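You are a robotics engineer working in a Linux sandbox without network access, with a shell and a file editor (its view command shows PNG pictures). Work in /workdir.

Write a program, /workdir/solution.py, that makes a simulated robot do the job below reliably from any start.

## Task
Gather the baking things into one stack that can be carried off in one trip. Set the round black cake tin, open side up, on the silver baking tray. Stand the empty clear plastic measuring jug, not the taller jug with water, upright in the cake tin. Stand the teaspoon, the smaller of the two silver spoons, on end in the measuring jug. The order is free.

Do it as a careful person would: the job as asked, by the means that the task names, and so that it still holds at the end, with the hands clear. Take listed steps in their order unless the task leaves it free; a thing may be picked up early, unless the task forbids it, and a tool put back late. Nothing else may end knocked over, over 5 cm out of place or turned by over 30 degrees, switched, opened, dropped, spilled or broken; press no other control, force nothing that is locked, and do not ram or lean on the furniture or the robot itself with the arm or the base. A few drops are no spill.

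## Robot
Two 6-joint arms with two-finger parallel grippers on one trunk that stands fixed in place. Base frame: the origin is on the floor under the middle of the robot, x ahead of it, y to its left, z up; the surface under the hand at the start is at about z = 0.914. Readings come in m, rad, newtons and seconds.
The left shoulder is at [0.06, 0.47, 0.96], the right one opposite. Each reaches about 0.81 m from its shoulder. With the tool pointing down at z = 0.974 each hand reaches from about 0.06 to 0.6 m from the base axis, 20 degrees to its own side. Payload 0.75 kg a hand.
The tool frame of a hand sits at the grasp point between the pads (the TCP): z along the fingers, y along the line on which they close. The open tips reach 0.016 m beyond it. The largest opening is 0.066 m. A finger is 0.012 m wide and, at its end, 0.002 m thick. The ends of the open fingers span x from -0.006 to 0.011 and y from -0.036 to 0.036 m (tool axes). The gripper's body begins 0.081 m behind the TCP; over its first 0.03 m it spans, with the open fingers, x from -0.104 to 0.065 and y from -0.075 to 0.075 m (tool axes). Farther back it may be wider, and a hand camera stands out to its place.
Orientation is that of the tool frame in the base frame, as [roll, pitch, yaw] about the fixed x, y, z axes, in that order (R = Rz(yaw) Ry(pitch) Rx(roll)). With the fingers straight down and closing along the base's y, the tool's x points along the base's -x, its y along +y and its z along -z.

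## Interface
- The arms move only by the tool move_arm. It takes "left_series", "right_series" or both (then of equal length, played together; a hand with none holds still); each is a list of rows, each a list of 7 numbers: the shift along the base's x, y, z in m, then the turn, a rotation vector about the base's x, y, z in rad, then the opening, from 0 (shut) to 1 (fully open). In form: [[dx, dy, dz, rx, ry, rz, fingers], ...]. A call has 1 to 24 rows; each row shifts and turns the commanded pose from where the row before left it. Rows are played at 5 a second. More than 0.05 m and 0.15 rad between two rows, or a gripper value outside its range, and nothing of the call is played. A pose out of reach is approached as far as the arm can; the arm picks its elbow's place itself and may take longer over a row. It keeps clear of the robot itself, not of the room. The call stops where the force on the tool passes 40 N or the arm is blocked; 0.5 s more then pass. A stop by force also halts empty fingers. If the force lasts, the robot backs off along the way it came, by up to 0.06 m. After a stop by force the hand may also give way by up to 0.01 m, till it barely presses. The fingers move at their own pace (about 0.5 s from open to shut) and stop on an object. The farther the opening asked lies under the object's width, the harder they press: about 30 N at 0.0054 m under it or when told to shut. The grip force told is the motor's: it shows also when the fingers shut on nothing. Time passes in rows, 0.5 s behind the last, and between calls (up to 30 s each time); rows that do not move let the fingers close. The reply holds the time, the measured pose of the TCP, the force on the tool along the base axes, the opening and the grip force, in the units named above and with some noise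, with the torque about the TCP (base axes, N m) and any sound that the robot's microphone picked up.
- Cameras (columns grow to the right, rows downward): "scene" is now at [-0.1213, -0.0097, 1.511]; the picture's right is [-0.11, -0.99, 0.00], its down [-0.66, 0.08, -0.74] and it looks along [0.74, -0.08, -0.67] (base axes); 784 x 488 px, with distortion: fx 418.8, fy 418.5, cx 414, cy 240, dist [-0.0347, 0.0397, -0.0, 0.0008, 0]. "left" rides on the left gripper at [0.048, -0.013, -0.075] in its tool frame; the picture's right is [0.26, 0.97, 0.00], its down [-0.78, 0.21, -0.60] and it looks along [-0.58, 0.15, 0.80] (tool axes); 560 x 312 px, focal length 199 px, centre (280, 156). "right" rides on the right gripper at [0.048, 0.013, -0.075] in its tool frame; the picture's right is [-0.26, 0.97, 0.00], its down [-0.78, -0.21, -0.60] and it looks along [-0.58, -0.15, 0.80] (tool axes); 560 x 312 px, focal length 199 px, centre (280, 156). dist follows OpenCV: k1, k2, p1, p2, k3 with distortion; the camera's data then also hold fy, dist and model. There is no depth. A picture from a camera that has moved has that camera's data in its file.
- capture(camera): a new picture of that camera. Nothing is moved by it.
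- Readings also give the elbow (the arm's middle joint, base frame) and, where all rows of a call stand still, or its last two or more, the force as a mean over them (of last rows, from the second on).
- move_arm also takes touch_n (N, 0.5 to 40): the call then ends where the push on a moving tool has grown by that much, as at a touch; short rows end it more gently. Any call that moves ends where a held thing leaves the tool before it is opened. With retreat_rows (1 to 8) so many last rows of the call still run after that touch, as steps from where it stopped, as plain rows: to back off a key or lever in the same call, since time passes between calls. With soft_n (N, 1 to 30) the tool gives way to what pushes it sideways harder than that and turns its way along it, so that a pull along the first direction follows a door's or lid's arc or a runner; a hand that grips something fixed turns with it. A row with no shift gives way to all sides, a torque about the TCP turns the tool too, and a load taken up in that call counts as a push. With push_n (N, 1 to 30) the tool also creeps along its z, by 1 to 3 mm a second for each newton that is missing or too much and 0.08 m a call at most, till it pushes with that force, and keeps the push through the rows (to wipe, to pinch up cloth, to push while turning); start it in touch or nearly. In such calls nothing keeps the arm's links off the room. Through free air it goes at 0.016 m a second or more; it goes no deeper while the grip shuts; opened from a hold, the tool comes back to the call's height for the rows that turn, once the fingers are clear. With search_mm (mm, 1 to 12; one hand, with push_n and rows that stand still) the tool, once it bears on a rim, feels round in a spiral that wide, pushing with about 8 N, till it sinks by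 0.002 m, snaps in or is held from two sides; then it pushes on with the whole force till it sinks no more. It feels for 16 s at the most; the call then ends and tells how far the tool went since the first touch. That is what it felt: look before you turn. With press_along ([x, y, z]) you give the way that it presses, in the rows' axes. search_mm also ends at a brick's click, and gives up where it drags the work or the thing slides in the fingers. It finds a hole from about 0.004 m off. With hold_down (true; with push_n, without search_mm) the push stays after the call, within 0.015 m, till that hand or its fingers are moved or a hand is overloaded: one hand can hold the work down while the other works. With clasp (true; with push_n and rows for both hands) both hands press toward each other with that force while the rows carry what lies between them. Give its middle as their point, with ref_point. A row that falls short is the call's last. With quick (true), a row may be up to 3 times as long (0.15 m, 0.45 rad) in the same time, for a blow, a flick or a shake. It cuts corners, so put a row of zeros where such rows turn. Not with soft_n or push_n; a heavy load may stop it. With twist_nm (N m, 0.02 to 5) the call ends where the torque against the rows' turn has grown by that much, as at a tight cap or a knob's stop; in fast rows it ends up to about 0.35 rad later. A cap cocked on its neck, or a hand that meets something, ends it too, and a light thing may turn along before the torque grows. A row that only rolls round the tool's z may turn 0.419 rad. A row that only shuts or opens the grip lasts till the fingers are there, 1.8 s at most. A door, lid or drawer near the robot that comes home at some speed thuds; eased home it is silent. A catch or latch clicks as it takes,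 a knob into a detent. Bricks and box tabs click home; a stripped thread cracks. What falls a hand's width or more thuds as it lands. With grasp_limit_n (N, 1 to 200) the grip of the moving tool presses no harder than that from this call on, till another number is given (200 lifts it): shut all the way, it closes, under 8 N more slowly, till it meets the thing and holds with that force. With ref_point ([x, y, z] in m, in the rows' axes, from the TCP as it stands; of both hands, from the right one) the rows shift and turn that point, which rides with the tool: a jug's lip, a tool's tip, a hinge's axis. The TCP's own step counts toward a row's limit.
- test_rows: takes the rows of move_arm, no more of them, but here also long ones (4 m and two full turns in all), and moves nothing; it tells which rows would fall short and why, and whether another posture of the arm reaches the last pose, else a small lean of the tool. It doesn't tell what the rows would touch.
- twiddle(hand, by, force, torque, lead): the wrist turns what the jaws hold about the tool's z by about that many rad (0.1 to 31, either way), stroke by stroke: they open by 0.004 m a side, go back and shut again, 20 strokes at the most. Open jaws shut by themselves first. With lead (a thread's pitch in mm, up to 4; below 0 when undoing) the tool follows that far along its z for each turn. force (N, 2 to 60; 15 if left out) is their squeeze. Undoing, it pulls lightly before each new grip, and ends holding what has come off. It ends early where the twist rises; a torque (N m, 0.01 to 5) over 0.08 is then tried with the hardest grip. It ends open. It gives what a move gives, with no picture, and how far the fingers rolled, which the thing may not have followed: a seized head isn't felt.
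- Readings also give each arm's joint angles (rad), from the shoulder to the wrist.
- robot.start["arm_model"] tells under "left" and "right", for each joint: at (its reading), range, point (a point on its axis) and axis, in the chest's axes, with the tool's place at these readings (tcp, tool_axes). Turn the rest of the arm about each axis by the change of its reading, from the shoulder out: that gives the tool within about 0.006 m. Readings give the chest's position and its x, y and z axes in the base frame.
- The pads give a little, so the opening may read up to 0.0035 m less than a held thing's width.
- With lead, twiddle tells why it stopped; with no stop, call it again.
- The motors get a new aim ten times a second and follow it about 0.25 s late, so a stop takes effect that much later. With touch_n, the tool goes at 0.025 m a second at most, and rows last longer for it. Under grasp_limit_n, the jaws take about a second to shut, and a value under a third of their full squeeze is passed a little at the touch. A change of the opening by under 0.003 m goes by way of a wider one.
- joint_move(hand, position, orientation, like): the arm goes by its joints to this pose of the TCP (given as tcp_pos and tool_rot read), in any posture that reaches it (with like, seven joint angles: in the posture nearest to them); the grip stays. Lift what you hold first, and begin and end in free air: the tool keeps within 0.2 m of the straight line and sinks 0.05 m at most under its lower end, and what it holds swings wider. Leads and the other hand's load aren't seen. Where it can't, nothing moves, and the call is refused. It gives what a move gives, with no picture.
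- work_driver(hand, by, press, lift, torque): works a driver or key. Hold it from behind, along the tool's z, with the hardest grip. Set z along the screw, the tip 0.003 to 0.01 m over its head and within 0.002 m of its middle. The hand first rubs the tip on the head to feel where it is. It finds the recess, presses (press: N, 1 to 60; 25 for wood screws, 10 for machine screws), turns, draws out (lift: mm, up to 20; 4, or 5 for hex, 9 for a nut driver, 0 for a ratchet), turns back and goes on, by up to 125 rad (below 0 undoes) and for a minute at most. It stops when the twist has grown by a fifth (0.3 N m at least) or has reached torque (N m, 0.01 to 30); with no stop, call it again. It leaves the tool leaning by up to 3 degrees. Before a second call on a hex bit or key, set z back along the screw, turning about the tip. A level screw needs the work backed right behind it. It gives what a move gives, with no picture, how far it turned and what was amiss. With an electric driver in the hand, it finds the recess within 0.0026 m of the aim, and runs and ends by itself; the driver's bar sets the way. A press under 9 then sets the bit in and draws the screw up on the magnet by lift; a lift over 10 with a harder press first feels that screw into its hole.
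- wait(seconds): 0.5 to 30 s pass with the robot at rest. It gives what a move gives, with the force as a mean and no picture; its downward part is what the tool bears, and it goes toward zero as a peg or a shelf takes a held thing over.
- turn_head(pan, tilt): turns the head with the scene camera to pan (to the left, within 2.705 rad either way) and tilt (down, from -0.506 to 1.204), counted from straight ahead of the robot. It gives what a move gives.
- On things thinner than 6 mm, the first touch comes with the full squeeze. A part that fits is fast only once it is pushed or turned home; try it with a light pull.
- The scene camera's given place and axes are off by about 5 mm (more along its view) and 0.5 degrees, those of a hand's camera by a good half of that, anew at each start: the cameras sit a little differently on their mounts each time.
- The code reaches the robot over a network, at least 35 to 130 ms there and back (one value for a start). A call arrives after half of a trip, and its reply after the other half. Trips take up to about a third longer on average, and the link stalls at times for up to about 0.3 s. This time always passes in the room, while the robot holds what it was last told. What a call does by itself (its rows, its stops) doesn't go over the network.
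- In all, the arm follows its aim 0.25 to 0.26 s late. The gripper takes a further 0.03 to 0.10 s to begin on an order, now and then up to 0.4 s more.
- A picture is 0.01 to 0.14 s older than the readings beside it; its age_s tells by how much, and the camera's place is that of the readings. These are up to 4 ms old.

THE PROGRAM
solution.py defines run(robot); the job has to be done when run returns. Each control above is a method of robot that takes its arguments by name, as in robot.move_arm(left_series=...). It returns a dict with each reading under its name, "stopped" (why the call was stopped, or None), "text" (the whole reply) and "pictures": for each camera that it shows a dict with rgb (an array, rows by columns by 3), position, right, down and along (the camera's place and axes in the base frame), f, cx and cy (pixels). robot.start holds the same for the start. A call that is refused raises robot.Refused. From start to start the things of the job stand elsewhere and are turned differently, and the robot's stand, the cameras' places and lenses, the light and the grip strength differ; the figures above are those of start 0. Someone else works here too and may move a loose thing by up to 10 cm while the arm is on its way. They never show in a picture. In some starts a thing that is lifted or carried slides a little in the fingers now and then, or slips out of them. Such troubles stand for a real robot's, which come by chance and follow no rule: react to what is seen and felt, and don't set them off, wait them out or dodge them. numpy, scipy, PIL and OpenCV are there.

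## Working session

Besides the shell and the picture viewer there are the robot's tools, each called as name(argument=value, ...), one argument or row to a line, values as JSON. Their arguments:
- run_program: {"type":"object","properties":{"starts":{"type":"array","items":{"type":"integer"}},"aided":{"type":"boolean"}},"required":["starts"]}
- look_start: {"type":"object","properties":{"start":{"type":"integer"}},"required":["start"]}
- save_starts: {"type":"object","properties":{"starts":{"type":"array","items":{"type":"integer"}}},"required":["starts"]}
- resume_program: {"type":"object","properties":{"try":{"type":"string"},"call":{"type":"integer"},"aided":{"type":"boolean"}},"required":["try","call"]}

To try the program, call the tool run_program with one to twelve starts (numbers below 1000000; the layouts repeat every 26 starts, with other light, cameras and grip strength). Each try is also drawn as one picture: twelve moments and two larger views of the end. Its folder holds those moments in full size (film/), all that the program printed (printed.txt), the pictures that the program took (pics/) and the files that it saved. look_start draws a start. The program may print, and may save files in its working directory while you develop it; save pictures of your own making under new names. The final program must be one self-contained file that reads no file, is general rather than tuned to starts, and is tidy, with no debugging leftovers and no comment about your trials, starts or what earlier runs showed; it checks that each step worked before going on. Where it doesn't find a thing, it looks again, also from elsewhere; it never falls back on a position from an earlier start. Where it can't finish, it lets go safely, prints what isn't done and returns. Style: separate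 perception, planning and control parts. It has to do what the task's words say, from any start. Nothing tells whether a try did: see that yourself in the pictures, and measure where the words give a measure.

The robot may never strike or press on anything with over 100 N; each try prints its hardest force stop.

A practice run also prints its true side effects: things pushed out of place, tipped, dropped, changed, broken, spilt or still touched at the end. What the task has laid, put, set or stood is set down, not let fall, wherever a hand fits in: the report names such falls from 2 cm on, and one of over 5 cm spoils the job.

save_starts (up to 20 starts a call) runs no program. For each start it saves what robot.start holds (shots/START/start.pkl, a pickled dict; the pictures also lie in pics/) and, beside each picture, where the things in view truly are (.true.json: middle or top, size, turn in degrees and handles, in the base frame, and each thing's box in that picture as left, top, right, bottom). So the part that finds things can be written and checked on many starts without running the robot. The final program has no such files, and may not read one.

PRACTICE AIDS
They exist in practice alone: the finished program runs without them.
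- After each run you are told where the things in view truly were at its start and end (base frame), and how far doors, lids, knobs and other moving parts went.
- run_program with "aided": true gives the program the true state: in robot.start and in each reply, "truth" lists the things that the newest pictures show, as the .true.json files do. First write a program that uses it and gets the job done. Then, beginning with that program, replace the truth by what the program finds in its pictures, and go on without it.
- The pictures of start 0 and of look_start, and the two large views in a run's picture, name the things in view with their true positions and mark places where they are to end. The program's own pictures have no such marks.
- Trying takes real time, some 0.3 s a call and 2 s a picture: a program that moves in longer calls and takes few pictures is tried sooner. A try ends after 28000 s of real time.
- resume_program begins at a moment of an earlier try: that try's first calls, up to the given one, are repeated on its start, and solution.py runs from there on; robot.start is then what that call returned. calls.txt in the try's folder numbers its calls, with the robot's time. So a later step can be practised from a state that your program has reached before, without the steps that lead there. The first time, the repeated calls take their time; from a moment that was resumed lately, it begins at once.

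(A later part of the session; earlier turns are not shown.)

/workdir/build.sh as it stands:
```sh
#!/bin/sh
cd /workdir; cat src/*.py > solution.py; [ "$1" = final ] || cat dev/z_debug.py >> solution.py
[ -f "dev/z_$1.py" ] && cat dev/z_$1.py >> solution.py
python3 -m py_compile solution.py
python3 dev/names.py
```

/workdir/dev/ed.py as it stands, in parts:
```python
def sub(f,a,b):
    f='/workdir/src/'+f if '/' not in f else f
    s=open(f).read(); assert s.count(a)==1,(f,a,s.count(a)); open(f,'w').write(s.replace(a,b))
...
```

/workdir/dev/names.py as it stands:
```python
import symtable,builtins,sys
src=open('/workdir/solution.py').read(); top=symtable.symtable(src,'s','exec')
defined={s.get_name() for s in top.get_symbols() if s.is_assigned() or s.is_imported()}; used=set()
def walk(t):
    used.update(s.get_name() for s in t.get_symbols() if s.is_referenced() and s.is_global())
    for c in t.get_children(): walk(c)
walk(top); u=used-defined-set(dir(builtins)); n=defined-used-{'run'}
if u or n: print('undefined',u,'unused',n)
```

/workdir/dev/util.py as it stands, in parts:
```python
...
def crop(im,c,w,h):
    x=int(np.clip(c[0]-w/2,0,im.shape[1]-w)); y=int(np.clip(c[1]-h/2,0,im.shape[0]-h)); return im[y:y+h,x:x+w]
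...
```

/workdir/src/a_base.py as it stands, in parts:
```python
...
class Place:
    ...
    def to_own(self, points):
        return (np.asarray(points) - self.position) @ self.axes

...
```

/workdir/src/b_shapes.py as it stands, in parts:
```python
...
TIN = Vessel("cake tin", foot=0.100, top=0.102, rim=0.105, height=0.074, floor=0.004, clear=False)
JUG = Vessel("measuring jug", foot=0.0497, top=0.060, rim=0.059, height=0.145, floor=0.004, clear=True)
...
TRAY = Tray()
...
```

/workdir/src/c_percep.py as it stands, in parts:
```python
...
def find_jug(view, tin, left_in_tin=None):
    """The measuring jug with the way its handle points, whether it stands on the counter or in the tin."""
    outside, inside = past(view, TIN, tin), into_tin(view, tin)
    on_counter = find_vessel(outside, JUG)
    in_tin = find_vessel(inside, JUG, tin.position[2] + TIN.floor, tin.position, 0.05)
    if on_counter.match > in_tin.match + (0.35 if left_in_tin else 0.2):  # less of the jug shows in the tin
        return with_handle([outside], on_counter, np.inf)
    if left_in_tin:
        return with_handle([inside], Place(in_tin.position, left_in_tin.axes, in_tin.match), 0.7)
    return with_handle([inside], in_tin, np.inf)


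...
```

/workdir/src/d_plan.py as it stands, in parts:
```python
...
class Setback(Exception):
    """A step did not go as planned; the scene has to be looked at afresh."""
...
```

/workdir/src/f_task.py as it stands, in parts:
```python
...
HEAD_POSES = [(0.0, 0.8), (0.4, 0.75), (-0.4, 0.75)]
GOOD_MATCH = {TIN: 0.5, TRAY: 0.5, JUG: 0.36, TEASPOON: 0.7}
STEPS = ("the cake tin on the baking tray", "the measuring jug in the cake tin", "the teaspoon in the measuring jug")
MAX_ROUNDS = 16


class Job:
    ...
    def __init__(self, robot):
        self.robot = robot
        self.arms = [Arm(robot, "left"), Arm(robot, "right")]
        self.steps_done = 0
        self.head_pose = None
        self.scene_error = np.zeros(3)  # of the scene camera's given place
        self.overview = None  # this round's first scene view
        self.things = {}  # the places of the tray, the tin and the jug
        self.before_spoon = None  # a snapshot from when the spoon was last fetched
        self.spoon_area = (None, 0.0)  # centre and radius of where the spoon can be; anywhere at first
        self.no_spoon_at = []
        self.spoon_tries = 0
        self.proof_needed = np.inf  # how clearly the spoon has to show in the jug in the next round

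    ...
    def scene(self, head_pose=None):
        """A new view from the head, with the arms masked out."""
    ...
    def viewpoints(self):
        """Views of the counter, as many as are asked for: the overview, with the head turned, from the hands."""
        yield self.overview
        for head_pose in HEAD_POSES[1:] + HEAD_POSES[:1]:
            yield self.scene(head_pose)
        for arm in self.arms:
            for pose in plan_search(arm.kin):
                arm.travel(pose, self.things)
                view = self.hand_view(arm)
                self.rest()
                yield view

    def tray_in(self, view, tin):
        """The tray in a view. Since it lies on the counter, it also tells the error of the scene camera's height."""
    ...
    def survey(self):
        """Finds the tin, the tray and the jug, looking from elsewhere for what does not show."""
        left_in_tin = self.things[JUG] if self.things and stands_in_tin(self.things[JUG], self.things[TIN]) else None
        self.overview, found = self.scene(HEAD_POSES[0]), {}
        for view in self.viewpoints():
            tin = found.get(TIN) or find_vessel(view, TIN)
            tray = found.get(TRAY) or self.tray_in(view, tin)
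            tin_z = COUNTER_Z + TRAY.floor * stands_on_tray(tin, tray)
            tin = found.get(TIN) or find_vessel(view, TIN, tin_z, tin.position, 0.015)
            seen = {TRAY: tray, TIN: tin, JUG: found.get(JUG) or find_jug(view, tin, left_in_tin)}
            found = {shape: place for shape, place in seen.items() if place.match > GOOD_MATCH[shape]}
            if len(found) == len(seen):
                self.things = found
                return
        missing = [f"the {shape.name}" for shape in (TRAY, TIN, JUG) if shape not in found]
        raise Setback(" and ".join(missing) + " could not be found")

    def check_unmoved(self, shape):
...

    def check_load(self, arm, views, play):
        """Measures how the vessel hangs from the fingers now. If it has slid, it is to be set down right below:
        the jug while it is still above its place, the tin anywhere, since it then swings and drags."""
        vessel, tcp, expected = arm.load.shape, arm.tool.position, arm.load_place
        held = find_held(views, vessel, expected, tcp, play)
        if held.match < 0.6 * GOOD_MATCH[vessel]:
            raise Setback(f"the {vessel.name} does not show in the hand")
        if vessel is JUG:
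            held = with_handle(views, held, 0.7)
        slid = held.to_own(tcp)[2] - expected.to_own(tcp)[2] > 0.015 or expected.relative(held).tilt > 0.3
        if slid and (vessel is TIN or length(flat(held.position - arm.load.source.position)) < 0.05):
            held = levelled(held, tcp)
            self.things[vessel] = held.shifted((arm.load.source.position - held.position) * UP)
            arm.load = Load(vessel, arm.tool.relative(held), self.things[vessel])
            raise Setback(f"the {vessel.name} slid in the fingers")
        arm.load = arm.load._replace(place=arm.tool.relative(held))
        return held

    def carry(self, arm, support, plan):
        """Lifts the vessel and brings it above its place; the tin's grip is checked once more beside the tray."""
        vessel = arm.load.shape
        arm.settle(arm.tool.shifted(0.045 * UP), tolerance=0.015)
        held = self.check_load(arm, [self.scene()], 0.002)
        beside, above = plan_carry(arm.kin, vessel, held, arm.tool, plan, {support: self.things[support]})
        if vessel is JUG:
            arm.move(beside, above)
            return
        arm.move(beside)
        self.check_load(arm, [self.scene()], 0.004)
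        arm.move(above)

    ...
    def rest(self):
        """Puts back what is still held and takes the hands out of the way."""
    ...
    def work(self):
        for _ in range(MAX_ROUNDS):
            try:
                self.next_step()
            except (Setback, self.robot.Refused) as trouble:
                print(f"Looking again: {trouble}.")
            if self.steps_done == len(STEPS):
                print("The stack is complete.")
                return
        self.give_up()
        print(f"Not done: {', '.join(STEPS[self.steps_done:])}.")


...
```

```bash
cd /workdir && grep -H '= find_held measuring' runs/0[23]*/out.txt | python3 -c "
import sys,re
print(sorted(float(re.search(r' m(-?[\d.]+)>',l)[1]) for l in sys.stdin)[:15])"; grep -H '= find_held cake' runs/0[3]*/out.txt | python3 -c "
import sys,re
print(sorted(float(re.search(r' m(-?[\d.]+)>',l)[1]) for l in sys.stdin)[:15])"; tail -32 runs/034_start1008/calls.txt | paste -sd';'; python3 - <<'E'
from PIL import Image
import glob
W=Image.new('RGB',(1320,900))
for i,s in enumerate([1001,1002,1003,1004,1006,1007,1008,1009,1010,1011,1012]):
    f=sorted(glob.glob(f'/workdir/runs/034_start{s}/pics/*scene.png'))[-1]
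    W.paste(Image.open(f).convert('RGB').crop((300,90,520,290)).resize((330,300),Image.LANCZOS),((i%4)*330,(i//4)*300))
W.save('/workdir/dev/v.png')
E
```

```text
[0.4, 0.42, 0.43, 0.47, 0.48, 0.53, 0.54, 0.54, 0.54, 0.54, 0.55, 0.55, 0.55, 0.56, 0.56]
[0.76, 0.81, 0.83, 0.84, 0.84, 0.85, 0.86, 0.86, 0.86, 0.87, 0.9, 0.91, 0.92, 0.92, 0.93]
75 127.9 s move_arm;76 129.8 s move_arm;77 135.1 s move_arm;78 135.1 s capture;79 146.1 s move_arm;80 146.1 s capture;81 151.0 s move_arm;82 151.0 s capture;83 155.4 s move_arm;84 156.8 s move_arm;85 156.8 s capture;86 158.8 s move_arm;87 161.3 s move_arm;88 162.7 s move_arm;89 164.2 s move_arm;90 165.5 s move_arm;91 166.8 s move_arm;92 166.9 s capture;93 169.6 s move_arm;94 170.8 s move_arm;95 171.7 s move_arm;96 173.7 s move_arm;97 175.2 s move_arm;98 181.1 s move_arm;99 182.0 s move_arm;100 182.1 s capture;101 182.3 s capture;102 186.4 s move_arm;103 187.4 s move_arm;104 189.3 s move_arm;105 193.3 s move_arm;106 193.4 s capture
```

View /workdir/dev/v.png

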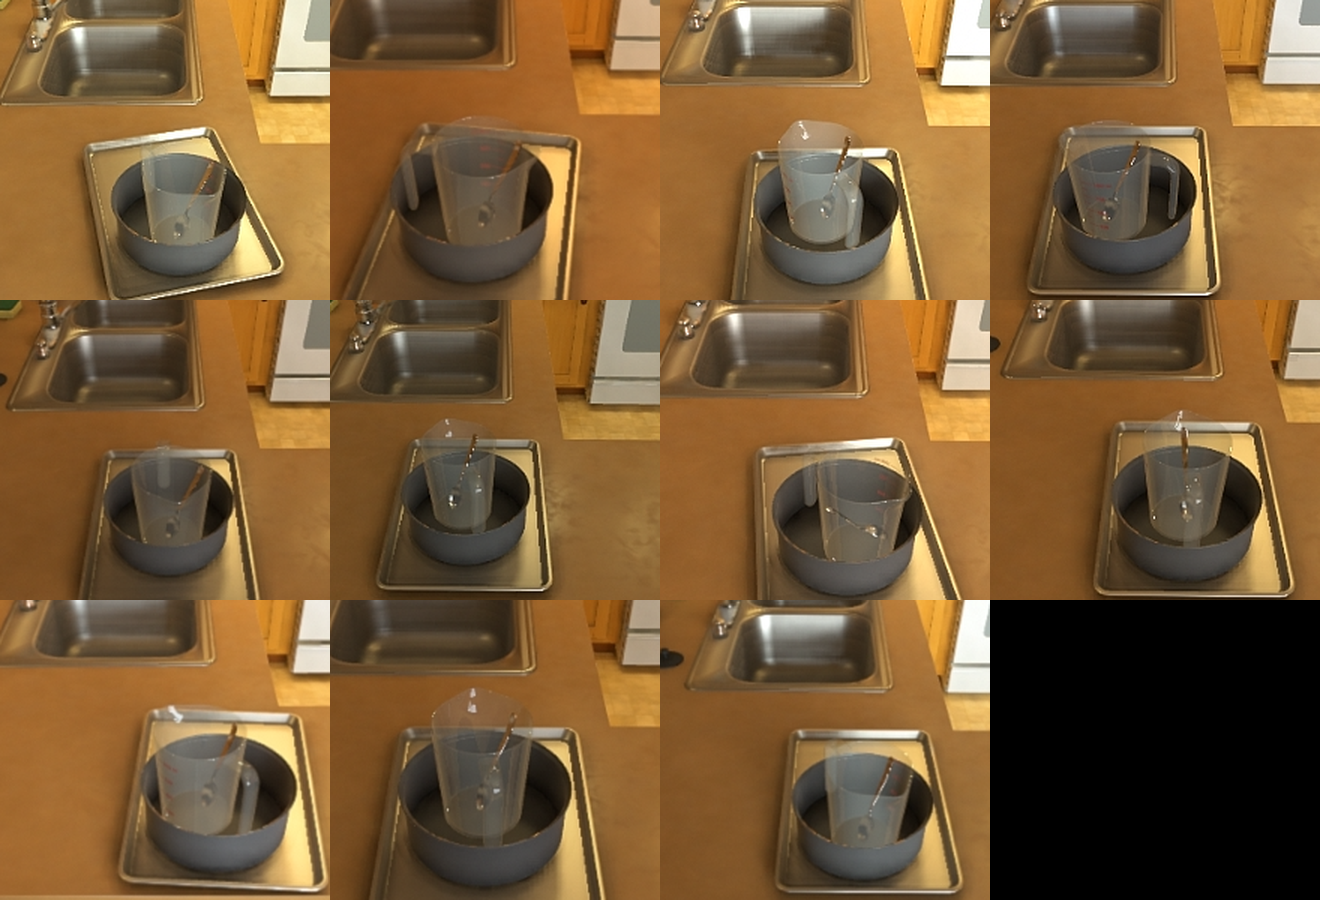

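```bash
cd /workdir && cp -r src old/src_034 && cat dev/ed.py && python3 - <<'E'
from dev.ed import *
sub('src/c_percep.py','''    """The measuring jug with the way its handle points, whether it stands on the counter or in the tin."""
''','''    """The measuring jug with the way its handle points, whether it stands on the counter or in the tin.
    It has to match better on the counter, where more of it shows, and less well where it was left."""
''')
sub('src/c_percep.py','''    if on_counter.match > in_tin.match + (0.35 if left_in_tin else 0.2):  # less of the jug shows in the tin
''','''    on_counter.match -= 0.15
    in_tin.match += 0.08 if left_in_tin else 0.0
    if on_counter.match > in_tin.match:
''')
sub('src/f_task.py','JUG: 0.36','JUG: 0.44')
sub('src/f_task.py','''MAX_ROUNDS = 16
''','''MAX_ROUNDS = 16
MAX_VAIN_SEARCHES = 4
''')
sub('src/f_task.py','''        self.steps_done = 0
        self.head_pose = None
''','''        self.steps_done = 0
        self.vain_searches = 0
        self.head_pose = None
''')
sub('src/f_task.py','''                self.rest()
                yield view
''','''                self.rest()
                yield view
        self.vain_searches += 1
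''')
sub('src/f_task.py','''        missing = [f"the {shape.name}" for shape in (TRAY, TIN, JUG) if shape not in found]
        raise Setback(" and ".join(missing) + " could not be found")
''','''        missing = [shape for shape in (TRAY, TIN, JUG) if shape not in found]
        self.steps_done = min(self.steps_done, 1 if missing == [JUG] else 0)
        raise Setback(" and ".join(f"the {shape.name}" for shape in missing) + " could not be found")
''')
sub('src/f_task.py','def check_load(self, arm, views, play):','def check_load(self, arm, views, play, slide=0.015):')
sub('src/f_task.py','expected.to_own(tcp)[2] > 0.015 or','expected.to_own(tcp)[2] > slide or')
sub('src/f_task.py','held = self.check_load(arm, [self.scene()], 0.002)','held = self.check_load(arm, [self.scene()], 0.002, slide=0.005 if vessel is JUG else 0.015)')
sub('src/f_task.py','''                print("The stack is complete.")
                return
''','''                print("The stack is complete.")
                return
            if self.vain_searches >= MAX_VAIN_SEARCHES:
                break
''')
E
./build.sh; diff -r old/src_034 src
```

```text
def sub(f,a,b):
    f='/workdir/src/'+f if '/' not in f else f
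    s=open(f).read(); assert s.count(a)==1,(f,a,s.count(a)); open(f,'w').write(s.replace(a,b))
def between(f,a,b,new):
    f='/workdir/src/'+f if '/' not in f else f
    s=open(f).read(); i=s.index(a); j=s.index(b,i) if b else len(s); open(f,'w').write(s[:i]+new+s[j:])
undefined set() unused {'sys'}
diff -r old/src_034/c_percep.py src/c_percep.py
212c212,213
<     """The measuring jug with the way its handle points, whether it stands on the counter or in the tin."""
---
>     """The measuring jug with the way its handle points, whether it stands on the counter or in the tin.
>     It has to match better on the counter, where more of it shows, and less well where it was left."""
216c217,219
<     if on_counter.match > in_tin.match + (0.35 if left_in_tin else 0.2):  # less of the jug shows in the tin
---
>     on_counter.match -= 0.15
>     in_tin.match += 0.08 if left_in_tin else 0.0
>     if on_counter.match > in_tin.match:
diff -r old/src_034/f_task.py src/f_task.py
10c10
< GOOD_MATCH = {TIN: 0.5, TRAY: 0.5, JUG: 0.36, TEASPOON: 0.7}
---
> GOOD_MATCH = {TIN: 0.5, TRAY: 0.5, JUG: 0.44, TEASPOON: 0.7}
12a13
> MAX_VAIN_SEARCHES = 4
21a23
>         self.vain_searches = 0
85a88
>         self.vain_searches += 1
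110,111c113,115
<         missing = [f"the {shape.name}" for shape in (TRAY, TIN, JUG) if shape not in found]
<         raise Setback(" and ".join(missing) + " could not be found")
---
>         missing = [shape for shape in (TRAY, TIN, JUG) if shape not in found]
>         self.steps_done = min(self.steps_done, 1 if missing == [JUG] else 0)
>         raise Setback(" and ".join(f"the {shape.name}" for shape in missing) + " could not be found")
134c138
<     def check_load(self, arm, views, play):
---
>     def check_load(self, arm, views, play, slide=0.015):
143c147
<         slid = held.to_own(tcp)[2] - expected.to_own(tcp)[2] > 0.015 or expected.relative(held).tilt > 0.3
---
>         slid = held.to_own(tcp)[2] - expected.to_own(tcp)[2] > slide or expected.relative(held).tilt > 0.3
156c160
<         held = self.check_load(arm, [self.scene()], 0.002)
---
>         held = self.check_load(arm, [self.scene()], 0.002, slide=0.005 if vessel is JUG else 0.015)
411a416,417
>             if self.vain_searches >= MAX_VAIN_SEARCHES:
>                 break
```

resume_program(
  try="034_start1005",
  call=26,
  aided=true,
)

```text
start 1005: the program ran to its end; ended at 168 s after 70 calls; force stops 0; side effects: none; picture: runs/039_start1005/film.png
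truly, at the start (base frame, m): cake tin middle [0.443, -0.305, 0.951], turned 104.0 degrees; baking tray middle [0.5, 0.05, 0.923], turned 0.0 degrees; measuring jug middle [0.601, 0.385, 0.986], turned 34.0 degrees; teaspoon middle [0.358, 0.302, 0.921], turned 128.0 degrees; measuring jug top [0.589, 0.377, 0.918], turned 34.0 degrees
truly, at the end (base frame, m): cake tin middle [0.464, 0.051, 0.955], turned 94.0 degrees; baking tray middle [0.5, 0.05, 0.923], turned 0.0 degrees; measuring jug middle [0.459, 0.048, 0.994], turned 16.0 degrees; teaspoon middle [0.461, 0.023, 0.991], turned 132.0 degrees; measuring jug top [0.445, 0.044, 0.926], turned 16.0 degrees; dinner plate middle [0.48, 0.695, 0.933], turned -73.0 degrees; dinner plate middle [0.48, 0.695, 0.926], turned -90.0 degrees
Looking again: the measuring jug slid in the fingers.
The stack is complete.
```

resume_program(
  try="034_start1005",
  call=40,
  aided=true,
)

```text
start 1005: the program ran to its end; ended at 211 s after 77 calls; force stops 0; side effects: measuring jug tipped; measuring jug was dropped, not set down; picture: runs/040_start1005/film.png
truly, at the start (base frame, m): cake tin middle [0.443, -0.305, 0.951], turned 104.0 degrees; baking tray middle [0.5, 0.05, 0.923], turned 0.0 degrees; measuring jug middle [0.601, 0.385, 0.986], turned 34.0 degrees; teaspoon middle [0.358, 0.302, 0.921], turned 128.0 degrees; measuring jug top [0.589, 0.377, 0.918], turned 34.0 degrees
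truly, at the end (base frame, m): cake tin middle [0.464, 0.052, 0.955], turned 94.0 degrees; baking tray middle [0.5, 0.05, 0.923], turned 0.0 degrees; measuring jug middle [0.481, 0.065, 0.981], turned 22.0 degrees; teaspoon middle [0.358, 0.302, 0.921], turned 128.0 degrees; measuring jug top [0.444, 0.124, 0.972], turned 22.0 degrees; dinner plate middle [0.48, 0.695, 0.933], turned -73.0 degrees; dinner plate middle [0.48, 0.695, 0.926], turned -90.0 degrees
Looking again: the measuring jug could not be found.
Looking again: the measuring jug could not be found.
Looking again: the measuring jug could not be found.
Looking again: the measuring jug could not be found.
Not done: the cake tin on the baking tray, the measuring jug in the cake tin, the teaspoon in the measuring jug.
```

run_program(
  starts=[286,287,288,289,290,291,292,293,294,295,296,297],
  aided=true,
)

```text
start 286: the program ran to its end; ended at 150 s after 88 calls; force stops 0; side effects: none; picture: runs/041_start286/film.png
truly, at the start (base frame, m): cake tin middle [0.423, -0.349, 0.951], turned 146.0 degrees; baking tray middle [0.45, 0.0, 0.923], turned 0.0 degrees; measuring jug middle [0.587, 0.253, 0.986], turned 174.0 degrees; teaspoon middle [0.304, 0.337, 0.921], turned -96.0 degrees; measuring jug top [0.601, 0.252, 0.918], turned 174.0 degrees
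truly, at the end (base frame, m): cake tin middle [0.43, 0.002, 0.955], turned 135.0 degrees; baking tray middle [0.45, 0.0, 0.923], turned 0.0 degrees; measuring jug middle [0.442, -0.001, 0.994], turned 175.0 degrees; teaspoon middle [0.47, -0.023, 0.991], turned 119.0 degrees; measuring jug top [0.456, -0.002, 0.926], turned 175.0 degrees; dinner plate middle [0.43, 0.645, 0.933], turned -73.0 degrees; dinner plate middle [0.43, 0.645, 0.926], turned -90.0 degrees
Looking again: the measuring jug has been moved.
The stack is complete.

start 287: the program ran to its end; ended at 155 s after 89 calls; force stops 0; side effects: none; picture: runs/041_start287/film.png
truly, at the start (base frame, m): cake tin middle [0.547, -0.231, 0.951], turned 123.0 degrees; baking tray middle [0.496, 0.077, 0.923], turned -179.0 degrees; measuring jug middle [0.481, 0.349, 0.986], turned -24.0 degrees; teaspoon middle [0.292, 0.365, 0.921], turned 28.0 degrees; measuring jug top [0.468, 0.355, 0.918], turned -24.0 degrees
truly, at the end (base frame, m): cake tin middle [0.467, 0.08, 0.955], turned 124.0 degrees; baking tray middle [0.496, 0.077, 0.923], turned -179.0 degrees; measuring jug middle [0.461, 0.083, 0.994], turned -22.0 degrees; teaspoon middle [0.467, 0.066, 0.992], turned 138.0 degrees; measuring jug top [0.447, 0.088, 0.926], turned -22.0 degrees; dinner plate middle [0.43, 0.745, 0.933], turned -73.0 degrees; dinner plate middle [0.43, 0.745, 0.926], turned -90.0 degrees
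Looking again: the measuring jug has been moved.
The stack is complete.

start 288: the program ran to its end; ended at 156 s after 96 calls; force stops 0; side effects: none; picture: runs/041_start288/film.png
truly, at the start (base frame, m): cake tin middle [0.413, -0.307, 0.951], turned -86.0 degrees; baking tray middle [0.477, 0.056, 0.923], turned 5.0 degrees; measuring jug middle [0.556, 0.367, 0.986], turned -75.0 degrees; teaspoon middle [0.377, 0.424, 0.921], turned 143.0 degrees; measuring jug top [0.552, 0.381, 0.918], turned -75.0 degrees
truly, at the end (base frame, m): cake tin middle [0.446, 0.057, 0.955], turned -103.0 degrees; baking tray middle [0.477, 0.056, 0.923], turned 5.0 degrees; measuring jug middle [0.449, 0.067, 0.994], turned -83.0 degrees; teaspoon middle [0.475, 0.064, 0.993], turned 121.0 degrees; measuring jug top [0.448, 0.081, 0.926], turned -83.0 degrees; dinner plate middle [0.43, 0.745, 0.933], turned -73.0 degrees; dinner plate middle [0.43, 0.745, 0.926], turned -90.0 degrees
Looking again: the measuring jug is not in the fingers.
The stack is complete.

start 289: the program ran to its end; ended at 152 s after 88 calls; force stops 0; side effects: none; picture: runs/041_start289/film.png
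truly, at the start (base frame, m): cake tin middle [0.5, -0.34, 0.951], turned 12.0 degrees; baking tray middle [0.5, 0.05, 0.923], turned 0.0 degrees; measuring jug middle [0.628, 0.311, 0.986], turned -132.0 degrees; teaspoon middle [0.462, 0.371, 0.921], turned 121.0 degrees; measuring jug top [0.638, 0.322, 0.918], turned -132.0 degrees
truly, at the end (base frame, m): cake tin middle [0.456, 0.055, 0.955], turned 10.0 degrees; baking tray middle [0.5, 0.05, 0.923], turned 0.0 degrees; measuring jug middle [0.458, 0.06, 0.994], turned -124.0 degrees; teaspoon middle [0.481, 0.055, 0.989], turned 157.0 degrees; measuring jug top [0.466, 0.073, 0.926], turned -124.0 degrees; dinner plate middle [0.48, 0.695, 0.933], turned -73.0 degrees; dinner plate middle [0.48, 0.695, 0.926], turned -90.0 degrees
Looking again: the measuring jug has been moved.
The stack is complete.

start 290: the program ran to its end; ended at 154 s after 91 calls; force stops 0; side effects: none; picture: runs/041_start290/film.png
truly, at the start (base frame, m): cake tin middle [0.437, -0.299, 0.951], turned -148.0 degrees; baking tray middle [0.479, 0.065, 0.923], turned 177.0 degrees; measuring jug middle [0.652, 0.338, 0.986], turned 18.0 degrees; teaspoon middle [0.366, 0.328, 0.921], turned -44.0 degrees; measuring jug top [0.638, 0.333, 0.918], turned 18.0 degrees
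truly, at the end (base frame, m): cake tin middle [0.45, 0.069, 0.955], turned -161.0 degrees; baking tray middle [0.479, 0.065, 0.923], turned 177.0 degrees; measuring jug middle [0.446, 0.068, 0.994], turned 22.0 degrees; teaspoon middle [0.45, 0.05, 0.989], turned 120.0 degrees; dinner plate middle [0.43, 0.695, 0.933], turned -73.0 degrees; dinner plate middle [0.43, 0.695, 0.926], turned -90.0 degrees
Looking again: the measuring jug has been moved.
The stack is complete.

start 291: the program ran to its end; ended at 134 s after 85 calls; force stops 0; side effects: none; picture: runs/041_start291/film.png
truly, at the start (base frame, m): cake tin middle [0.548, -0.268, 0.951], turned 118.0 degrees; baking tray middle [0.515, 0.06, 0.923], turned -176.0 degrees; measuring jug middle [0.593, 0.427, 0.986], turned -12.0 degrees; teaspoon middle [0.33, 0.366, 0.921], turned 108.0 degrees; measuring jug top [0.579, 0.43, 0.918], turned -12.0 degrees
truly, at the end (base frame, m): cake tin middle [0.464, 0.061, 0.955], turned 115.0 degrees; baking tray middle [0.515, 0.06, 0.923], turned -175.0 degrees; measuring jug middle [0.452, 0.064, 0.994], turned -16.0 degrees; teaspoon middle [0.452, 0.04, 0.993], turned 122.0 degrees; measuring jug top [0.438, 0.068, 0.926], turned -16.0 degrees; dinner plate middle [0.48, 0.695, 0.933], turned -73.0 degrees; dinner plate middle [0.48, 0.695, 0.926], turned -90.0 degrees
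The stack is complete.

start 292: the program ran to its end; ended at 166 s after 101 calls; force stops 0; side effects: none; picture: runs/041_start292/film.png
truly, at the start (base frame, m): cake tin middle [0.533, -0.281, 0.951], turned 159.0 degrees; baking tray middle [0.5, 0.05, 0.923], turned 0.0 degrees; measuring jug middle [0.602, 0.267, 0.986], turned -179.0 degrees; teaspoon middle [0.338, 0.225, 0.921], turned -3.0 degrees; measuring jug top [0.617, 0.267, 0.918], turned -179.0 degrees
truly, at the end (base frame, m): cake tin middle [0.468, 0.054, 0.955], turned 149.0 degrees; baking tray middle [0.5, 0.05, 0.923], turned 0.0 degrees; measuring jug middle [0.478, 0.056, 0.994], turned -168.0 degrees; teaspoon middle [0.513, 0.038, 0.992], turned 128.0 degrees; measuring jug top [0.492, 0.059, 0.926], turned -168.0 degrees; dinner plate middle [0.48, 0.695, 0.933], turned -73.0 degrees; dinner plate middle [0.48, 0.695, 0.926], turned -90.0 degrees
Looking again: the cake tin slid in the fingers.
The stack is complete.

start 293: the program ran to its end; ended at 134 s after 82 calls; force stops 0; side effects: none; picture: runs/041_start293/film.png
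truly, at the start (base frame, m): cake tin middle [0.485, -0.319, 0.951], turned 15.0 degrees; baking tray middle [0.504, 0.018, 0.923], turned -3.0 degrees; measuring jug middle [0.604, 0.311, 0.986], turned -77.0 degrees; teaspoon middle [0.328, 0.325, 0.921], turned 178.0 degrees; measuring jug top [0.601, 0.325, 0.918], turned -77.0 degrees
truly, at the end (base frame, m): cake tin middle [0.442, 0.022, 0.955], turned 15.0 degrees; baking tray middle [0.504, 0.018, 0.923], turned -3.0 degrees; measuring jug middle [0.443, 0.028, 0.994], turned -92.0 degrees; teaspoon middle [0.464, 0.023, 0.992], turned 140.0 degrees; measuring jug top [0.443, 0.042, 0.926], turned -92.0 degrees; dinner plate middle [0.43, 0.695, 0.933], turned -73.0 degrees; dinner plate middle [0.43, 0.695, 0.926], turned -90.0 degrees
The stack is complete.

start 294: the program ran to its end; ended at 142 s after 84 calls; force stops 0; side effects: none; picture: runs/041_start294/film.png
truly, at the start (base frame, m): cake tin middle [0.56, -0.288, 0.951], turned -17.0 degrees; baking tray middle [0.55, 0.05, 0.923], turned 0.0 degrees; measuring jug middle [0.626, 0.387, 0.986], turned -155.0 degrees; teaspoon middle [0.395, 0.311, 0.921], turned -63.0 degrees; measuring jug top [0.639, 0.393, 0.918], turned -155.0 degrees
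truly, at the end (base frame, m): cake tin middle [0.494, 0.053, 0.955], turned -15.0 degrees; baking tray middle [0.55, 0.05, 0.923], turned 0.0 degrees; measuring jug middle [0.504, 0.06, 0.994], turned -141.0 degrees; teaspoon middle [0.542, 0.05, 0.993], turned 127.0 degrees; measuring jug top [0.516, 0.069, 0.926], turned -141.0 degrees; dinner plate middle [0.53, 0.695, 0.933], turned -73.0 degrees; dinner plate middle [0.53, 0.695, 0.926], turned -90.0 degrees
The stack is complete.

start 295: the program ran to its end; ended at 133 s after 77 calls; force stops 0; side effects: none; picture: runs/041_start295/film.png
truly, at the start (base frame, m): cake tin middle [0.507, -0.325, 0.951], turned -72.0 degrees; baking tray middle [0.5, 0.05, 0.923], turned 0.0 degrees; measuring jug middle [0.544, 0.345, 0.986], turned -143.0 degrees; teaspoon middle [0.36, 0.363, 0.921], turned 57.0 degrees; measuring jug top [0.556, 0.354, 0.918], turned -143.0 degrees
truly, at the end (base frame, m): cake tin middle [0.467, 0.054, 0.955], turned -72.0 degrees; baking tray middle [0.5, 0.05, 0.923], turned 0.0 degrees; measuring jug middle [0.476, 0.058, 0.994], turned -153.0 degrees; teaspoon middle [0.505, 0.048, 0.989], turned 146.0 degrees; measuring jug top [0.489, 0.065, 0.926], turned -153.0 degrees; dinner plate middle [0.48, 0.695, 0.933], turned -73.0 degrees; dinner plate middle [0.48, 0.695, 0.926], turned -90.0 degrees
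The stack is complete.

start 296: the program ran to its end; ended at 167 s after 104 calls; force stops 0; side effects: none; picture: runs/041_start296/film.png
truly, at the start (base frame, m): cake tin middle [0.346, -0.209, 0.951], turned -151.0 degrees; baking tray middle [0.41, 0.097, 0.923], turned 1.0 degrees; measuring jug middle [0.528, 0.331, 0.986], turned 180.0 degrees; teaspoon middle [0.348, 0.384, 0.921], turned -160.0 degrees; measuring jug top [0.543, 0.331, 0.918], turned 180.0 degrees
truly, at the end (base frame, m): cake tin middle [0.378, 0.099, 0.955], turned -162.0 degrees; baking tray middle [0.41, 0.097, 0.923], turned 1.0 degrees; measuring jug middle [0.387, 0.11, 0.994], turned -175.0 degrees; teaspoon middle [0.428, 0.097, 0.992], turned 117.0 degrees; dinner plate middle [0.43, 0.745, 0.933], turned -73.0 degrees; dinner plate middle [0.43, 0.745, 0.926], turned -90.0 degrees
Looking again: the teaspoon is not in the fingers.
The stack is complete.

start 297: the program ran to its end; ended at 149 s after 87 calls; force stops 0; side effects: none; picture: runs/041_start297/film.png
truly, at the start (base frame, m): cake tin middle [0.575, -0.274, 0.951], turned 60.0 degrees; baking tray middle [0.5, 0.05, 0.923], turned 0.0 degrees; measuring jug middle [0.509, 0.365, 0.986], turned -146.0 degrees; teaspoon middle [0.314, 0.281, 0.921], turned -112.0 degrees; measuring jug top [0.521, 0.373, 0.918], turned -146.0 degrees
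truly, at the end (base frame, m): cake tin middle [0.456, 0.052, 0.955], turned 51.0 degrees; baking tray middle [0.5, 0.05, 0.923], turned 0.0 degrees; measuring jug middle [0.465, 0.055, 0.994], turned -156.0 degrees; teaspoon middle [0.496, 0.04, 0.991], turned 146.0 degrees; measuring jug top [0.478, 0.061, 0.926], turned -156.0 degrees; dinner plate middle [0.48, 0.695, 0.933], turned -73.0 degrees; dinner plate middle [0.48, 0.695, 0.926], turned -90.0 degrees
Looking again: the cake tin has been moved.
The stack is complete.
```

```bash
cd /workdir && grep -B8 -A3 'SETBACK the measuring jug is not' runs/041_start288/out.txt | cut -c1-190
```

```text
34 51.3 l pinch/set_opening 510,352,1044 off -3,3,1 Fz 9.9 w 4.0  jug[561,371,987 y-75 t0 f914] jb[558,385,918]
35 PIC 11 scene transfer/pinch/scene 
  = find_pinched measuring jug <549,397,915 y-74 t0 m0.81>
36 53.1 l settle/move 511,351,1083 off -2,2,-5 Fz -10.4 w 4.0  jug[561,370,1024 y-75 t1 f951] jb[556,384,956]
37 PIC 12 scene transfer/carry/scene 
  = find_held measuring jug <545,395,954 y-74 t2 m0.85>
  = with_handle  <545,395,954 y-74 t2 m0.85>
38 55.9 l carry/move 444,195,1180 off 0,0,0 Fz 5.2 w 0.0 row 10 (left hand): the held thing left the tool jug[470,263,986 y-76 t0 f914] jb[467,277,918]
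SETBACK the measuring jug is not in the fingers
39 57.1 l let_go/set_opening 444,197,1180 off 0,2,0 Fz -1.5 w 65.5  
40 59.0 l rise/move 429,210,1258 off -3,2,4 Fz -21.8 w 65.5  
41 62.5 l travel/move 246,596,1212 off 1,4,6 Fz 9.4 w 65.5  
```

run_program(
  starts=[298,299,300,301,302,303,304,305,306,307,308,309],
  aided=true,
)

```text
start 298: the program ran to its end; ended at 159 s after 87 calls; force stops 0; side effects: none; picture: runs/042_start298/film.png
truly, at the start (base frame, m): cake tin middle [0.511, -0.199, 0.951], turned 167.0 degrees; baking tray middle [0.485, 0.089, 0.923], turned 0.0 degrees; measuring jug middle [0.493, 0.441, 0.986], turned -174.0 degrees; teaspoon middle [0.332, 0.351, 0.921], turned 105.0 degrees; measuring jug top [0.508, 0.443, 0.918], turned -174.0 degrees
truly, at the end (base frame, m): cake tin middle [0.441, 0.094, 0.955], turned 152.0 degrees; baking tray middle [0.485, 0.089, 0.923], turned 0.0 degrees; measuring jug middle [0.45, 0.097, 0.994], turned -161.0 degrees; teaspoon middle [0.466, 0.081, 0.988], turned 126.0 degrees; measuring jug top [0.464, 0.102, 0.926], turned -161.0 degrees; dinner plate middle [0.43, 0.745, 0.933], turned -73.0 degrees; dinner plate middle [0.43, 0.745, 0.926], turned -90.0 degrees
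The stack is complete.

start 299: the program ran to its end; ended at 142 s after 81 calls; force stops 0; side effects: none; picture: runs/042_start299/film.png
truly, at the start (base frame, m): cake tin middle [0.51, -0.339, 0.951], turned 115.0 degrees; baking tray middle [0.488, -0.008, 0.923], turned -167.0 degrees; measuring jug middle [0.58, 0.318, 0.986], turned 104.0 degrees; teaspoon middle [0.353, 0.252, 0.921], turned -149.0 degrees; measuring jug top [0.583, 0.304, 0.918], turned 104.0 degrees
truly, at the end (base frame, m): cake tin middle [0.425, -0.017, 0.955], turned 107.0 degrees; baking tray middle [0.488, -0.008, 0.923], turned -167.0 degrees; measuring jug middle [0.416, -0.017, 0.994], turned 28.0 degrees; teaspoon middle [0.423, -0.043, 0.991], turned 139.0 degrees; measuring jug top [0.403, -0.024, 0.926], turned 28.0 degrees; dinner plate middle [0.43, 0.645, 0.933], turned -73.0 degrees; dinner plate middle [0.43, 0.645, 0.926], turned -90.0 degrees
The stack is complete.

start 300: the program ran to its end; ended at 165 s after 90 calls; force stops 0; side effects: none; picture: runs/042_start300/film.png
truly, at the start (base frame, m): cake tin middle [0.453, -0.311, 0.951], turned 36.0 degrees; baking tray middle [0.462, 0.03, 0.923], turned -9.0 degrees; measuring jug middle [0.676, 0.347, 0.986], turned 124.0 degrees; teaspoon middle [0.393, 0.343, 0.921], turned 22.0 degrees; measuring jug top [0.684, 0.335, 0.918], turned 124.0 degrees
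truly, at the end (base frame, m): cake tin middle [0.446, 0.035, 0.955], turned 23.0 degrees; baking tray middle [0.462, 0.03, 0.923], turned -9.0 degrees; measuring jug middle [0.446, 0.027, 0.994], turned 70.0 degrees; teaspoon middle [0.456, -0.009, 0.991], turned 126.0 degrees; measuring jug top [0.441, 0.014, 0.926], turned 70.0 degrees; dinner plate middle [0.48, 0.695, 0.933], turned -73.0 degrees; dinner plate middle [0.48, 0.695, 0.926], turned -90.0 degrees
Looking again: the measuring jug has been moved.
The stack is complete.

start 301: the program ran to its end; ended at 158 s after 87 calls; force stops 0; side effects: none; picture: runs/042_start301/film.png
truly, at the start (base frame, m): cake tin middle [0.437, -0.297, 0.951], turned 98.0 degrees; baking tray middle [0.427, 0.006, 0.923], turned -178.0 degrees; measuring jug middle [0.639, 0.305, 0.986], turned -164.0 degrees; teaspoon middle [0.333, 0.329, 0.921], turned 30.0 degrees; measuring jug top [0.653, 0.309, 0.918], turned -164.0 degrees
truly, at the end (base frame, m): cake tin middle [0.422, 0.008, 0.955], turned 89.0 degrees; baking tray middle [0.427, 0.006, 0.923], turned -178.0 degrees; measuring jug middle [0.434, 0.006, 0.994], turned -172.0 degrees; teaspoon middle [0.468, -0.015, 0.993], turned 140.0 degrees; measuring jug top [0.449, 0.008, 0.926], turned -172.0 degrees; dinner plate middle [0.48, 0.645, 0.933], turned -73.0 degrees; dinner plate middle [0.48, 0.645, 0.926], turned -90.0 degrees
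Looking again: the measuring jug has been moved.
The stack is complete.

start 302: the program ran to its end; ended at 154 s after 81 calls; force stops 0; side effects: none; picture: runs/042_start302/film.png
truly, at the start (base frame, m): cake tin middle [0.435, -0.271, 0.951], turned 48.0 degrees; baking tray middle [0.5, 0.05, 0.923], turned 0.0 degrees; measuring jug middle [0.525, 0.382, 0.986], turned -106.0 degrees; teaspoon middle [0.331, 0.327, 0.921], turned -58.0 degrees; measuring jug top [0.529, 0.396, 0.918], turned -106.0 degrees
truly, at the end (base frame, m): cake tin middle [0.454, 0.052, 0.955], turned 37.0 degrees; baking tray middle [0.5, 0.05, 0.923], turned 0.0 degrees; measuring jug middle [0.455, 0.059, 0.994], turned -104.0 degrees; teaspoon middle [0.469, 0.051, 0.99], turned 134.0 degrees; dinner plate middle [0.48, 0.695, 0.933], turned -73.0 degrees; dinner plate middle [0.48, 0.695, 0.926], turned -90.0 degrees
The stack is complete.

start 303: the program ran to its end; ended at 169 s after 97 calls; force stops 0; side effects: none; picture: runs/042_start303/film.png
truly, at the start (base frame, m): cake tin middle [0.443, -0.305, 0.951], turned 104.0 degrees; baking tray middle [0.5, 0.05, 0.923], turned 0.0 degrees; measuring jug middle [0.601, 0.385, 0.986], turned 34.0 degrees; teaspoon middle [0.358, 0.302, 0.921], turned 128.0 degrees
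truly, at the end (base frame, m): cake tin middle [0.453, 0.053, 0.955], turned 98.0 degrees; baking tray middle [0.5, 0.05, 0.923], turned 0.0 degrees; measuring jug middle [0.447, 0.053, 0.994], turned 16.0 degrees; teaspoon middle [0.452, 0.03, 0.992], turned 148.0 degrees; measuring jug top [0.433, 0.049, 0.926], turned 16.0 degrees; dinner plate middle [0.48, 0.695, 0.933], turned -73.0 degrees; dinner plate middle [0.48, 0.695, 0.926], turned -90.0 degrees
Looking again: the cake tin slid in the fingers.
The stack is complete.

start 304: the program ran to its end; ended at 335 s after 165 calls; force stops 0; side effects: none; picture: runs/042_start304/film.png
truly, at the start (base frame, m): cake tin middle [0.542, -0.323, 0.951], turned 105.0 degrees; baking tray middle [0.45, 0.0, 0.923], turned 0.0 degrees; measuring jug middle [0.53, 0.316, 0.986], turned 55.0 degrees; teaspoon middle [0.312, 0.207, 0.921], turned -43.0 degrees; measuring jug top [0.522, 0.304, 0.918], turned 55.0 degrees
truly, at the end (base frame, m): cake tin middle [0.437, 0.001, 0.955], turned 103.0 degrees; baking tray middle [0.45, 0.0, 0.923], turned 0.0 degrees; measuring jug middle [0.432, -0.001, 0.994], turned 16.0 degrees; teaspoon middle [0.429, -0.024, 0.99], turned 101.0 degrees; measuring jug top [0.418, -0.005, 0.926], turned 16.0 degrees; dinner plate middle [0.43, 0.645, 0.933], turned -73.0 degrees; dinner plate middle [0.43, 0.645, 0.926], turned -90.0 degrees
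Looking again: the teaspoon is not in the fingers.
Looking again: the teaspoon is not in the fingers.
Looking again: the teaspoon is not under the fingers.
The stack is complete.

start 305: the program ran to its end; ended at 169 s after 98 calls; force stops 0; side effects: none; picture: runs/042_start305/film.png
truly, at the start (base frame, m): cake tin middle [0.563, -0.308, 0.951], turned 130.0 degrees; baking tray middle [0.5, 0.05, 0.923], turned 0.0 degrees; measuring jug middle [0.529, 0.289, 0.986], turned 180.0 degrees; teaspoon middle [0.316, 0.36, 0.921], turned 79.0 degrees; measuring jug top [0.544, 0.289, 0.918], turned 180.0 degrees
truly, at the end (base frame, m): cake tin middle [0.458, 0.053, 0.955], turned 121.0 degrees; baking tray middle [0.5, 0.05, 0.923], turned 0.0 degrees; measuring jug middle [0.467, 0.058, 0.994], turned -149.0 degrees; teaspoon middle [0.502, 0.06, 0.989], turned 117.0 degrees; measuring jug top [0.48, 0.066, 0.926], turned -149.0 degrees; dinner plate middle [0.48, 0.695, 0.933], turned -73.0 degrees; dinner plate middle [0.48, 0.695, 0.926], turned -90.0 degrees
Looking again: the cake tin was not gripped.
The stack is complete.

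start 306: the program ran to its end; ended at 195 s after 107 calls; force stops 0; side effects: none; picture: runs/042_start306/film.png
truly, at the start (base frame, m): cake tin middle [0.457, -0.341, 0.951], turned 64.0 degrees; baking tray middle [0.449, -0.025, 0.923], turned -173.0 degrees; measuring jug middle [0.617, 0.261, 0.986], turned 130.0 degrees; teaspoon middle [0.341, 0.321, 0.921], turned -4.0 degrees; measuring jug top [0.626, 0.25, 0.918], turned 130.0 degrees
truly, at the end (base frame, m): cake tin middle [0.4, -0.03, 0.955], turned 57.0 degrees; baking tray middle [0.449, -0.025, 0.923], turned -173.0 degrees; measuring jug middle [0.387, -0.029, 0.994], turned 41.0 degrees; teaspoon middle [0.388, -0.069, 0.993], turned 98.0 degrees; measuring jug top [0.376, -0.038, 0.926], turned 41.0 degrees; dinner plate middle [0.43, 0.645, 0.933], turned -73.0 degrees; dinner plate middle [0.43, 0.645, 0.926], turned -90.0 degrees
Looking again: the cake tin has been moved.
Looking again: the measuring jug slid in the fingers.
The stack is complete.

start 307: the program ran to its end; ended at 166 s after 90 calls; force stops 0; side effects: none; picture: runs/042_start307/film.png
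truly, at the start (base frame, m): cake tin middle [0.505, -0.39, 0.951], turned 176.0 degrees; baking tray middle [0.5, -0.05, 0.923], turned 0.0 degrees; measuring jug middle [0.644, 0.255, 0.986], turned 167.0 degrees; teaspoon middle [0.436, 0.178, 0.921], turned 49.0 degrees; measuring jug top [0.658, 0.252, 0.918], turned 167.0 degrees
truly, at the end (base frame, m): cake tin middle [0.438, -0.043, 0.955], turned 177.0 degrees; baking tray middle [0.5, -0.05, 0.923], turned 0.0 degrees; measuring jug middle [0.437, -0.033, 0.994], turned -163.0 degrees; teaspoon middle [0.466, -0.053, 0.991], turned 151.0 degrees; measuring jug top [0.451, -0.029, 0.926], turned -163.0 degrees; dinner plate middle [0.48, 0.595, 0.933], turned -73.0 degrees; dinner plate middle [0.48, 0.595, 0.926], turned -90.0 degrees
Looking again: the cake tin has been moved.
The stack is complete.

start 308: the program ran to its end; ended at 157 s after 84 calls; force stops 0; side effects: none; picture: runs/042_start308/film.png
truly, at the start (base frame, m): cake tin middle [0.586, -0.373, 0.951], turned -12.0 degrees; baking tray middle [0.534, -0.072, 0.923], turned 176.0 degrees; measuring jug middle [0.698, 0.314, 0.986], turned -136.0 degrees; teaspoon middle [0.422, 0.361, 0.921], turned -168.0 degrees; measuring jug top [0.709, 0.324, 0.918], turned -136.0 degrees
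truly, at the end (base frame, m): cake tin middle [0.473, -0.061, 0.955], turned -21.0 degrees; baking tray middle [0.534, -0.072, 0.923], turned 176.0 degrees; measuring jug middle [0.459, -0.034, 0.994], turned -129.0 degrees; teaspoon middle [0.481, -0.046, 0.991], turned 133.0 degrees; measuring jug top [0.469, -0.023, 0.926], turned -129.0 degrees; dinner plate middle [0.53, 0.645, 0.933], turned -73.0 degrees; dinner plate middle [0.53, 0.645, 0.926], turned -90.0 degrees
The stack is complete.

start 309: the program ran to its end; ended at 145 s after 81 calls; force stops 0; side effects: none; picture: runs/042_start309/film.png
truly, at the start (base frame, m): cake tin middle [0.412, -0.306, 0.951], turned 154.0 degrees; baking tray middle [0.45, 0.0, 0.923], turned 0.0 degrees; measuring jug middle [0.62, 0.22, 0.986], turned 178.0 degrees; teaspoon middle [0.367, 0.373, 0.921], turned -152.0 degrees; measuring jug top [0.635, 0.22, 0.918], turned 178.0 degrees
truly, at the end (base frame, m): cake tin middle [0.422, 0.0, 0.955], turned 145.0 degrees; baking tray middle [0.45, 0.0, 0.923], turned 0.0 degrees; measuring jug middle [0.431, -0.005, 0.994], turned -150.0 degrees; teaspoon middle [0.455, -0.019, 0.99], turned 124.0 degrees; dinner plate middle [0.43, 0.645, 0.933], turned -73.0 degrees; dinner plate middle [0.43, 0.645, 0.926], turned -90.0 degrees
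The stack is complete.
```

```bash
cd /workdir && grep -B7 -A2 'SETBACK the measuring jug slid' runs/042_start306/out.txt | cut -c1-170; echo; grep -B4 'SETBACK the cake tin was not' runs/042_start305/out.txt | cut -c1-170; echo; grep -B2 'SETBACK' runs/042_start304/out.txt | cut -c1-190
```

```text
40 65.6 l pinch/set_opening 613,196,1039 off -4,2,1 Fz 5.3 w 8.7  jug[609,253,989 y134 t3 f913] jb[622,246,921]
41 PIC 14 scene transfer/pinch/scene 
  = find_pinched measuring jug <624,244,914 y130 t1 m0.64>
42 67.5 l settle/move 614,196,1078 off -3,3,-5 Fz -9.5 w 3.9  jug[632,252,1006 y117 t2 f930] jb[640,238,938]
43 PIC 15 scene transfer/carry/scene jb[640,238,937]
  = find_held measuring jug <629,231,942 y129 t6 m0.70>
  = with_handle  <629,231,942 y130 t6 m0.70>
SETBACK the measuring jug slid in the fingers
44 69.2 l settle/move 616,195,1063 off -1,1,1 Fz 5.8 w 3.9  jug[635,250,991 y117 t2 f914] jb[643,235,923]
45 71.5 l sink/press_down 618,193,1058 off 0,-1,-5 Fz 9.3 w 3.3  jug[635,250,988 y117 t2 f913] jb[644,237,919]

8 PIC 2 scene pinch/check_unmoved/scene 
  = find_again cake tin <564,-307,914 y0 t0 m0.97>
9 16.9 r settle/move 570,-417,963 off -2,0,2 Fz 6.9 w 66.1  tin[589,-230,951 y132 t0 f914]
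10 18.1 r pinch/set_opening 570,-418,962 off -2,0,0 Fz 4.9 w 0.1  
SETBACK the cake tin was not gripped

  = plan_turning_up  <446,282,1080 y154 t139 m0.00> <446,282,1230 y154 t139 m0.00>
71 123.4 l travel/move 302,244,1041 off 0,0,0 Fz 6.1 w 0.2 row 10 (left hand): the held thing left the tool spoon[308,227,921 y-25 t18 f910]
SETBACK the teaspoon is not in the fingers
--
  = plan_turning_up  <441,285,1084 y154 t137 m0.00> <441,285,1234 y154 t137 m0.00>
99 186.1 l travel/move 280,246,1024 off 0,0,0 Fz 4.6 w 0.1 row 8 (left hand): the held thing left the tool spoon[304,240,921 y-3 t13 f911]
SETBACK the teaspoon is not in the fingers
--
111 PIC 30 left close_look/hand_view/look 
  = find_teaspoon_handle  <271,231,914 y-5 t0 m0.03>
SETBACK the teaspoon is not under the fingers
```

```bash
cd /workdir && ./build.sh final && awk 'length>120' solution.py; cp solution.py old/solution_final_b.py; tail -22 solution.py
```

```text
                clear_hands()
                return
            except (Setback, self.robot.Refused) as trouble:
                print(f"Could not clear the hands: {trouble}.")

    def work(self):
        for _ in range(MAX_ROUNDS):
            try:
                self.next_step()
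            except (Setback, self.robot.Refused) as trouble:
                print(f"Looking again: {trouble}.")
            if self.steps_done == len(STEPS):
                print("The stack is complete.")
                return
            if self.vain_searches >= MAX_VAIN_SEARCHES:
                break
        self.give_up()
        print(f"Not done: {', '.join(STEPS[self.steps_done:])}.")


def run(robot):
    Job(robot).work()
```

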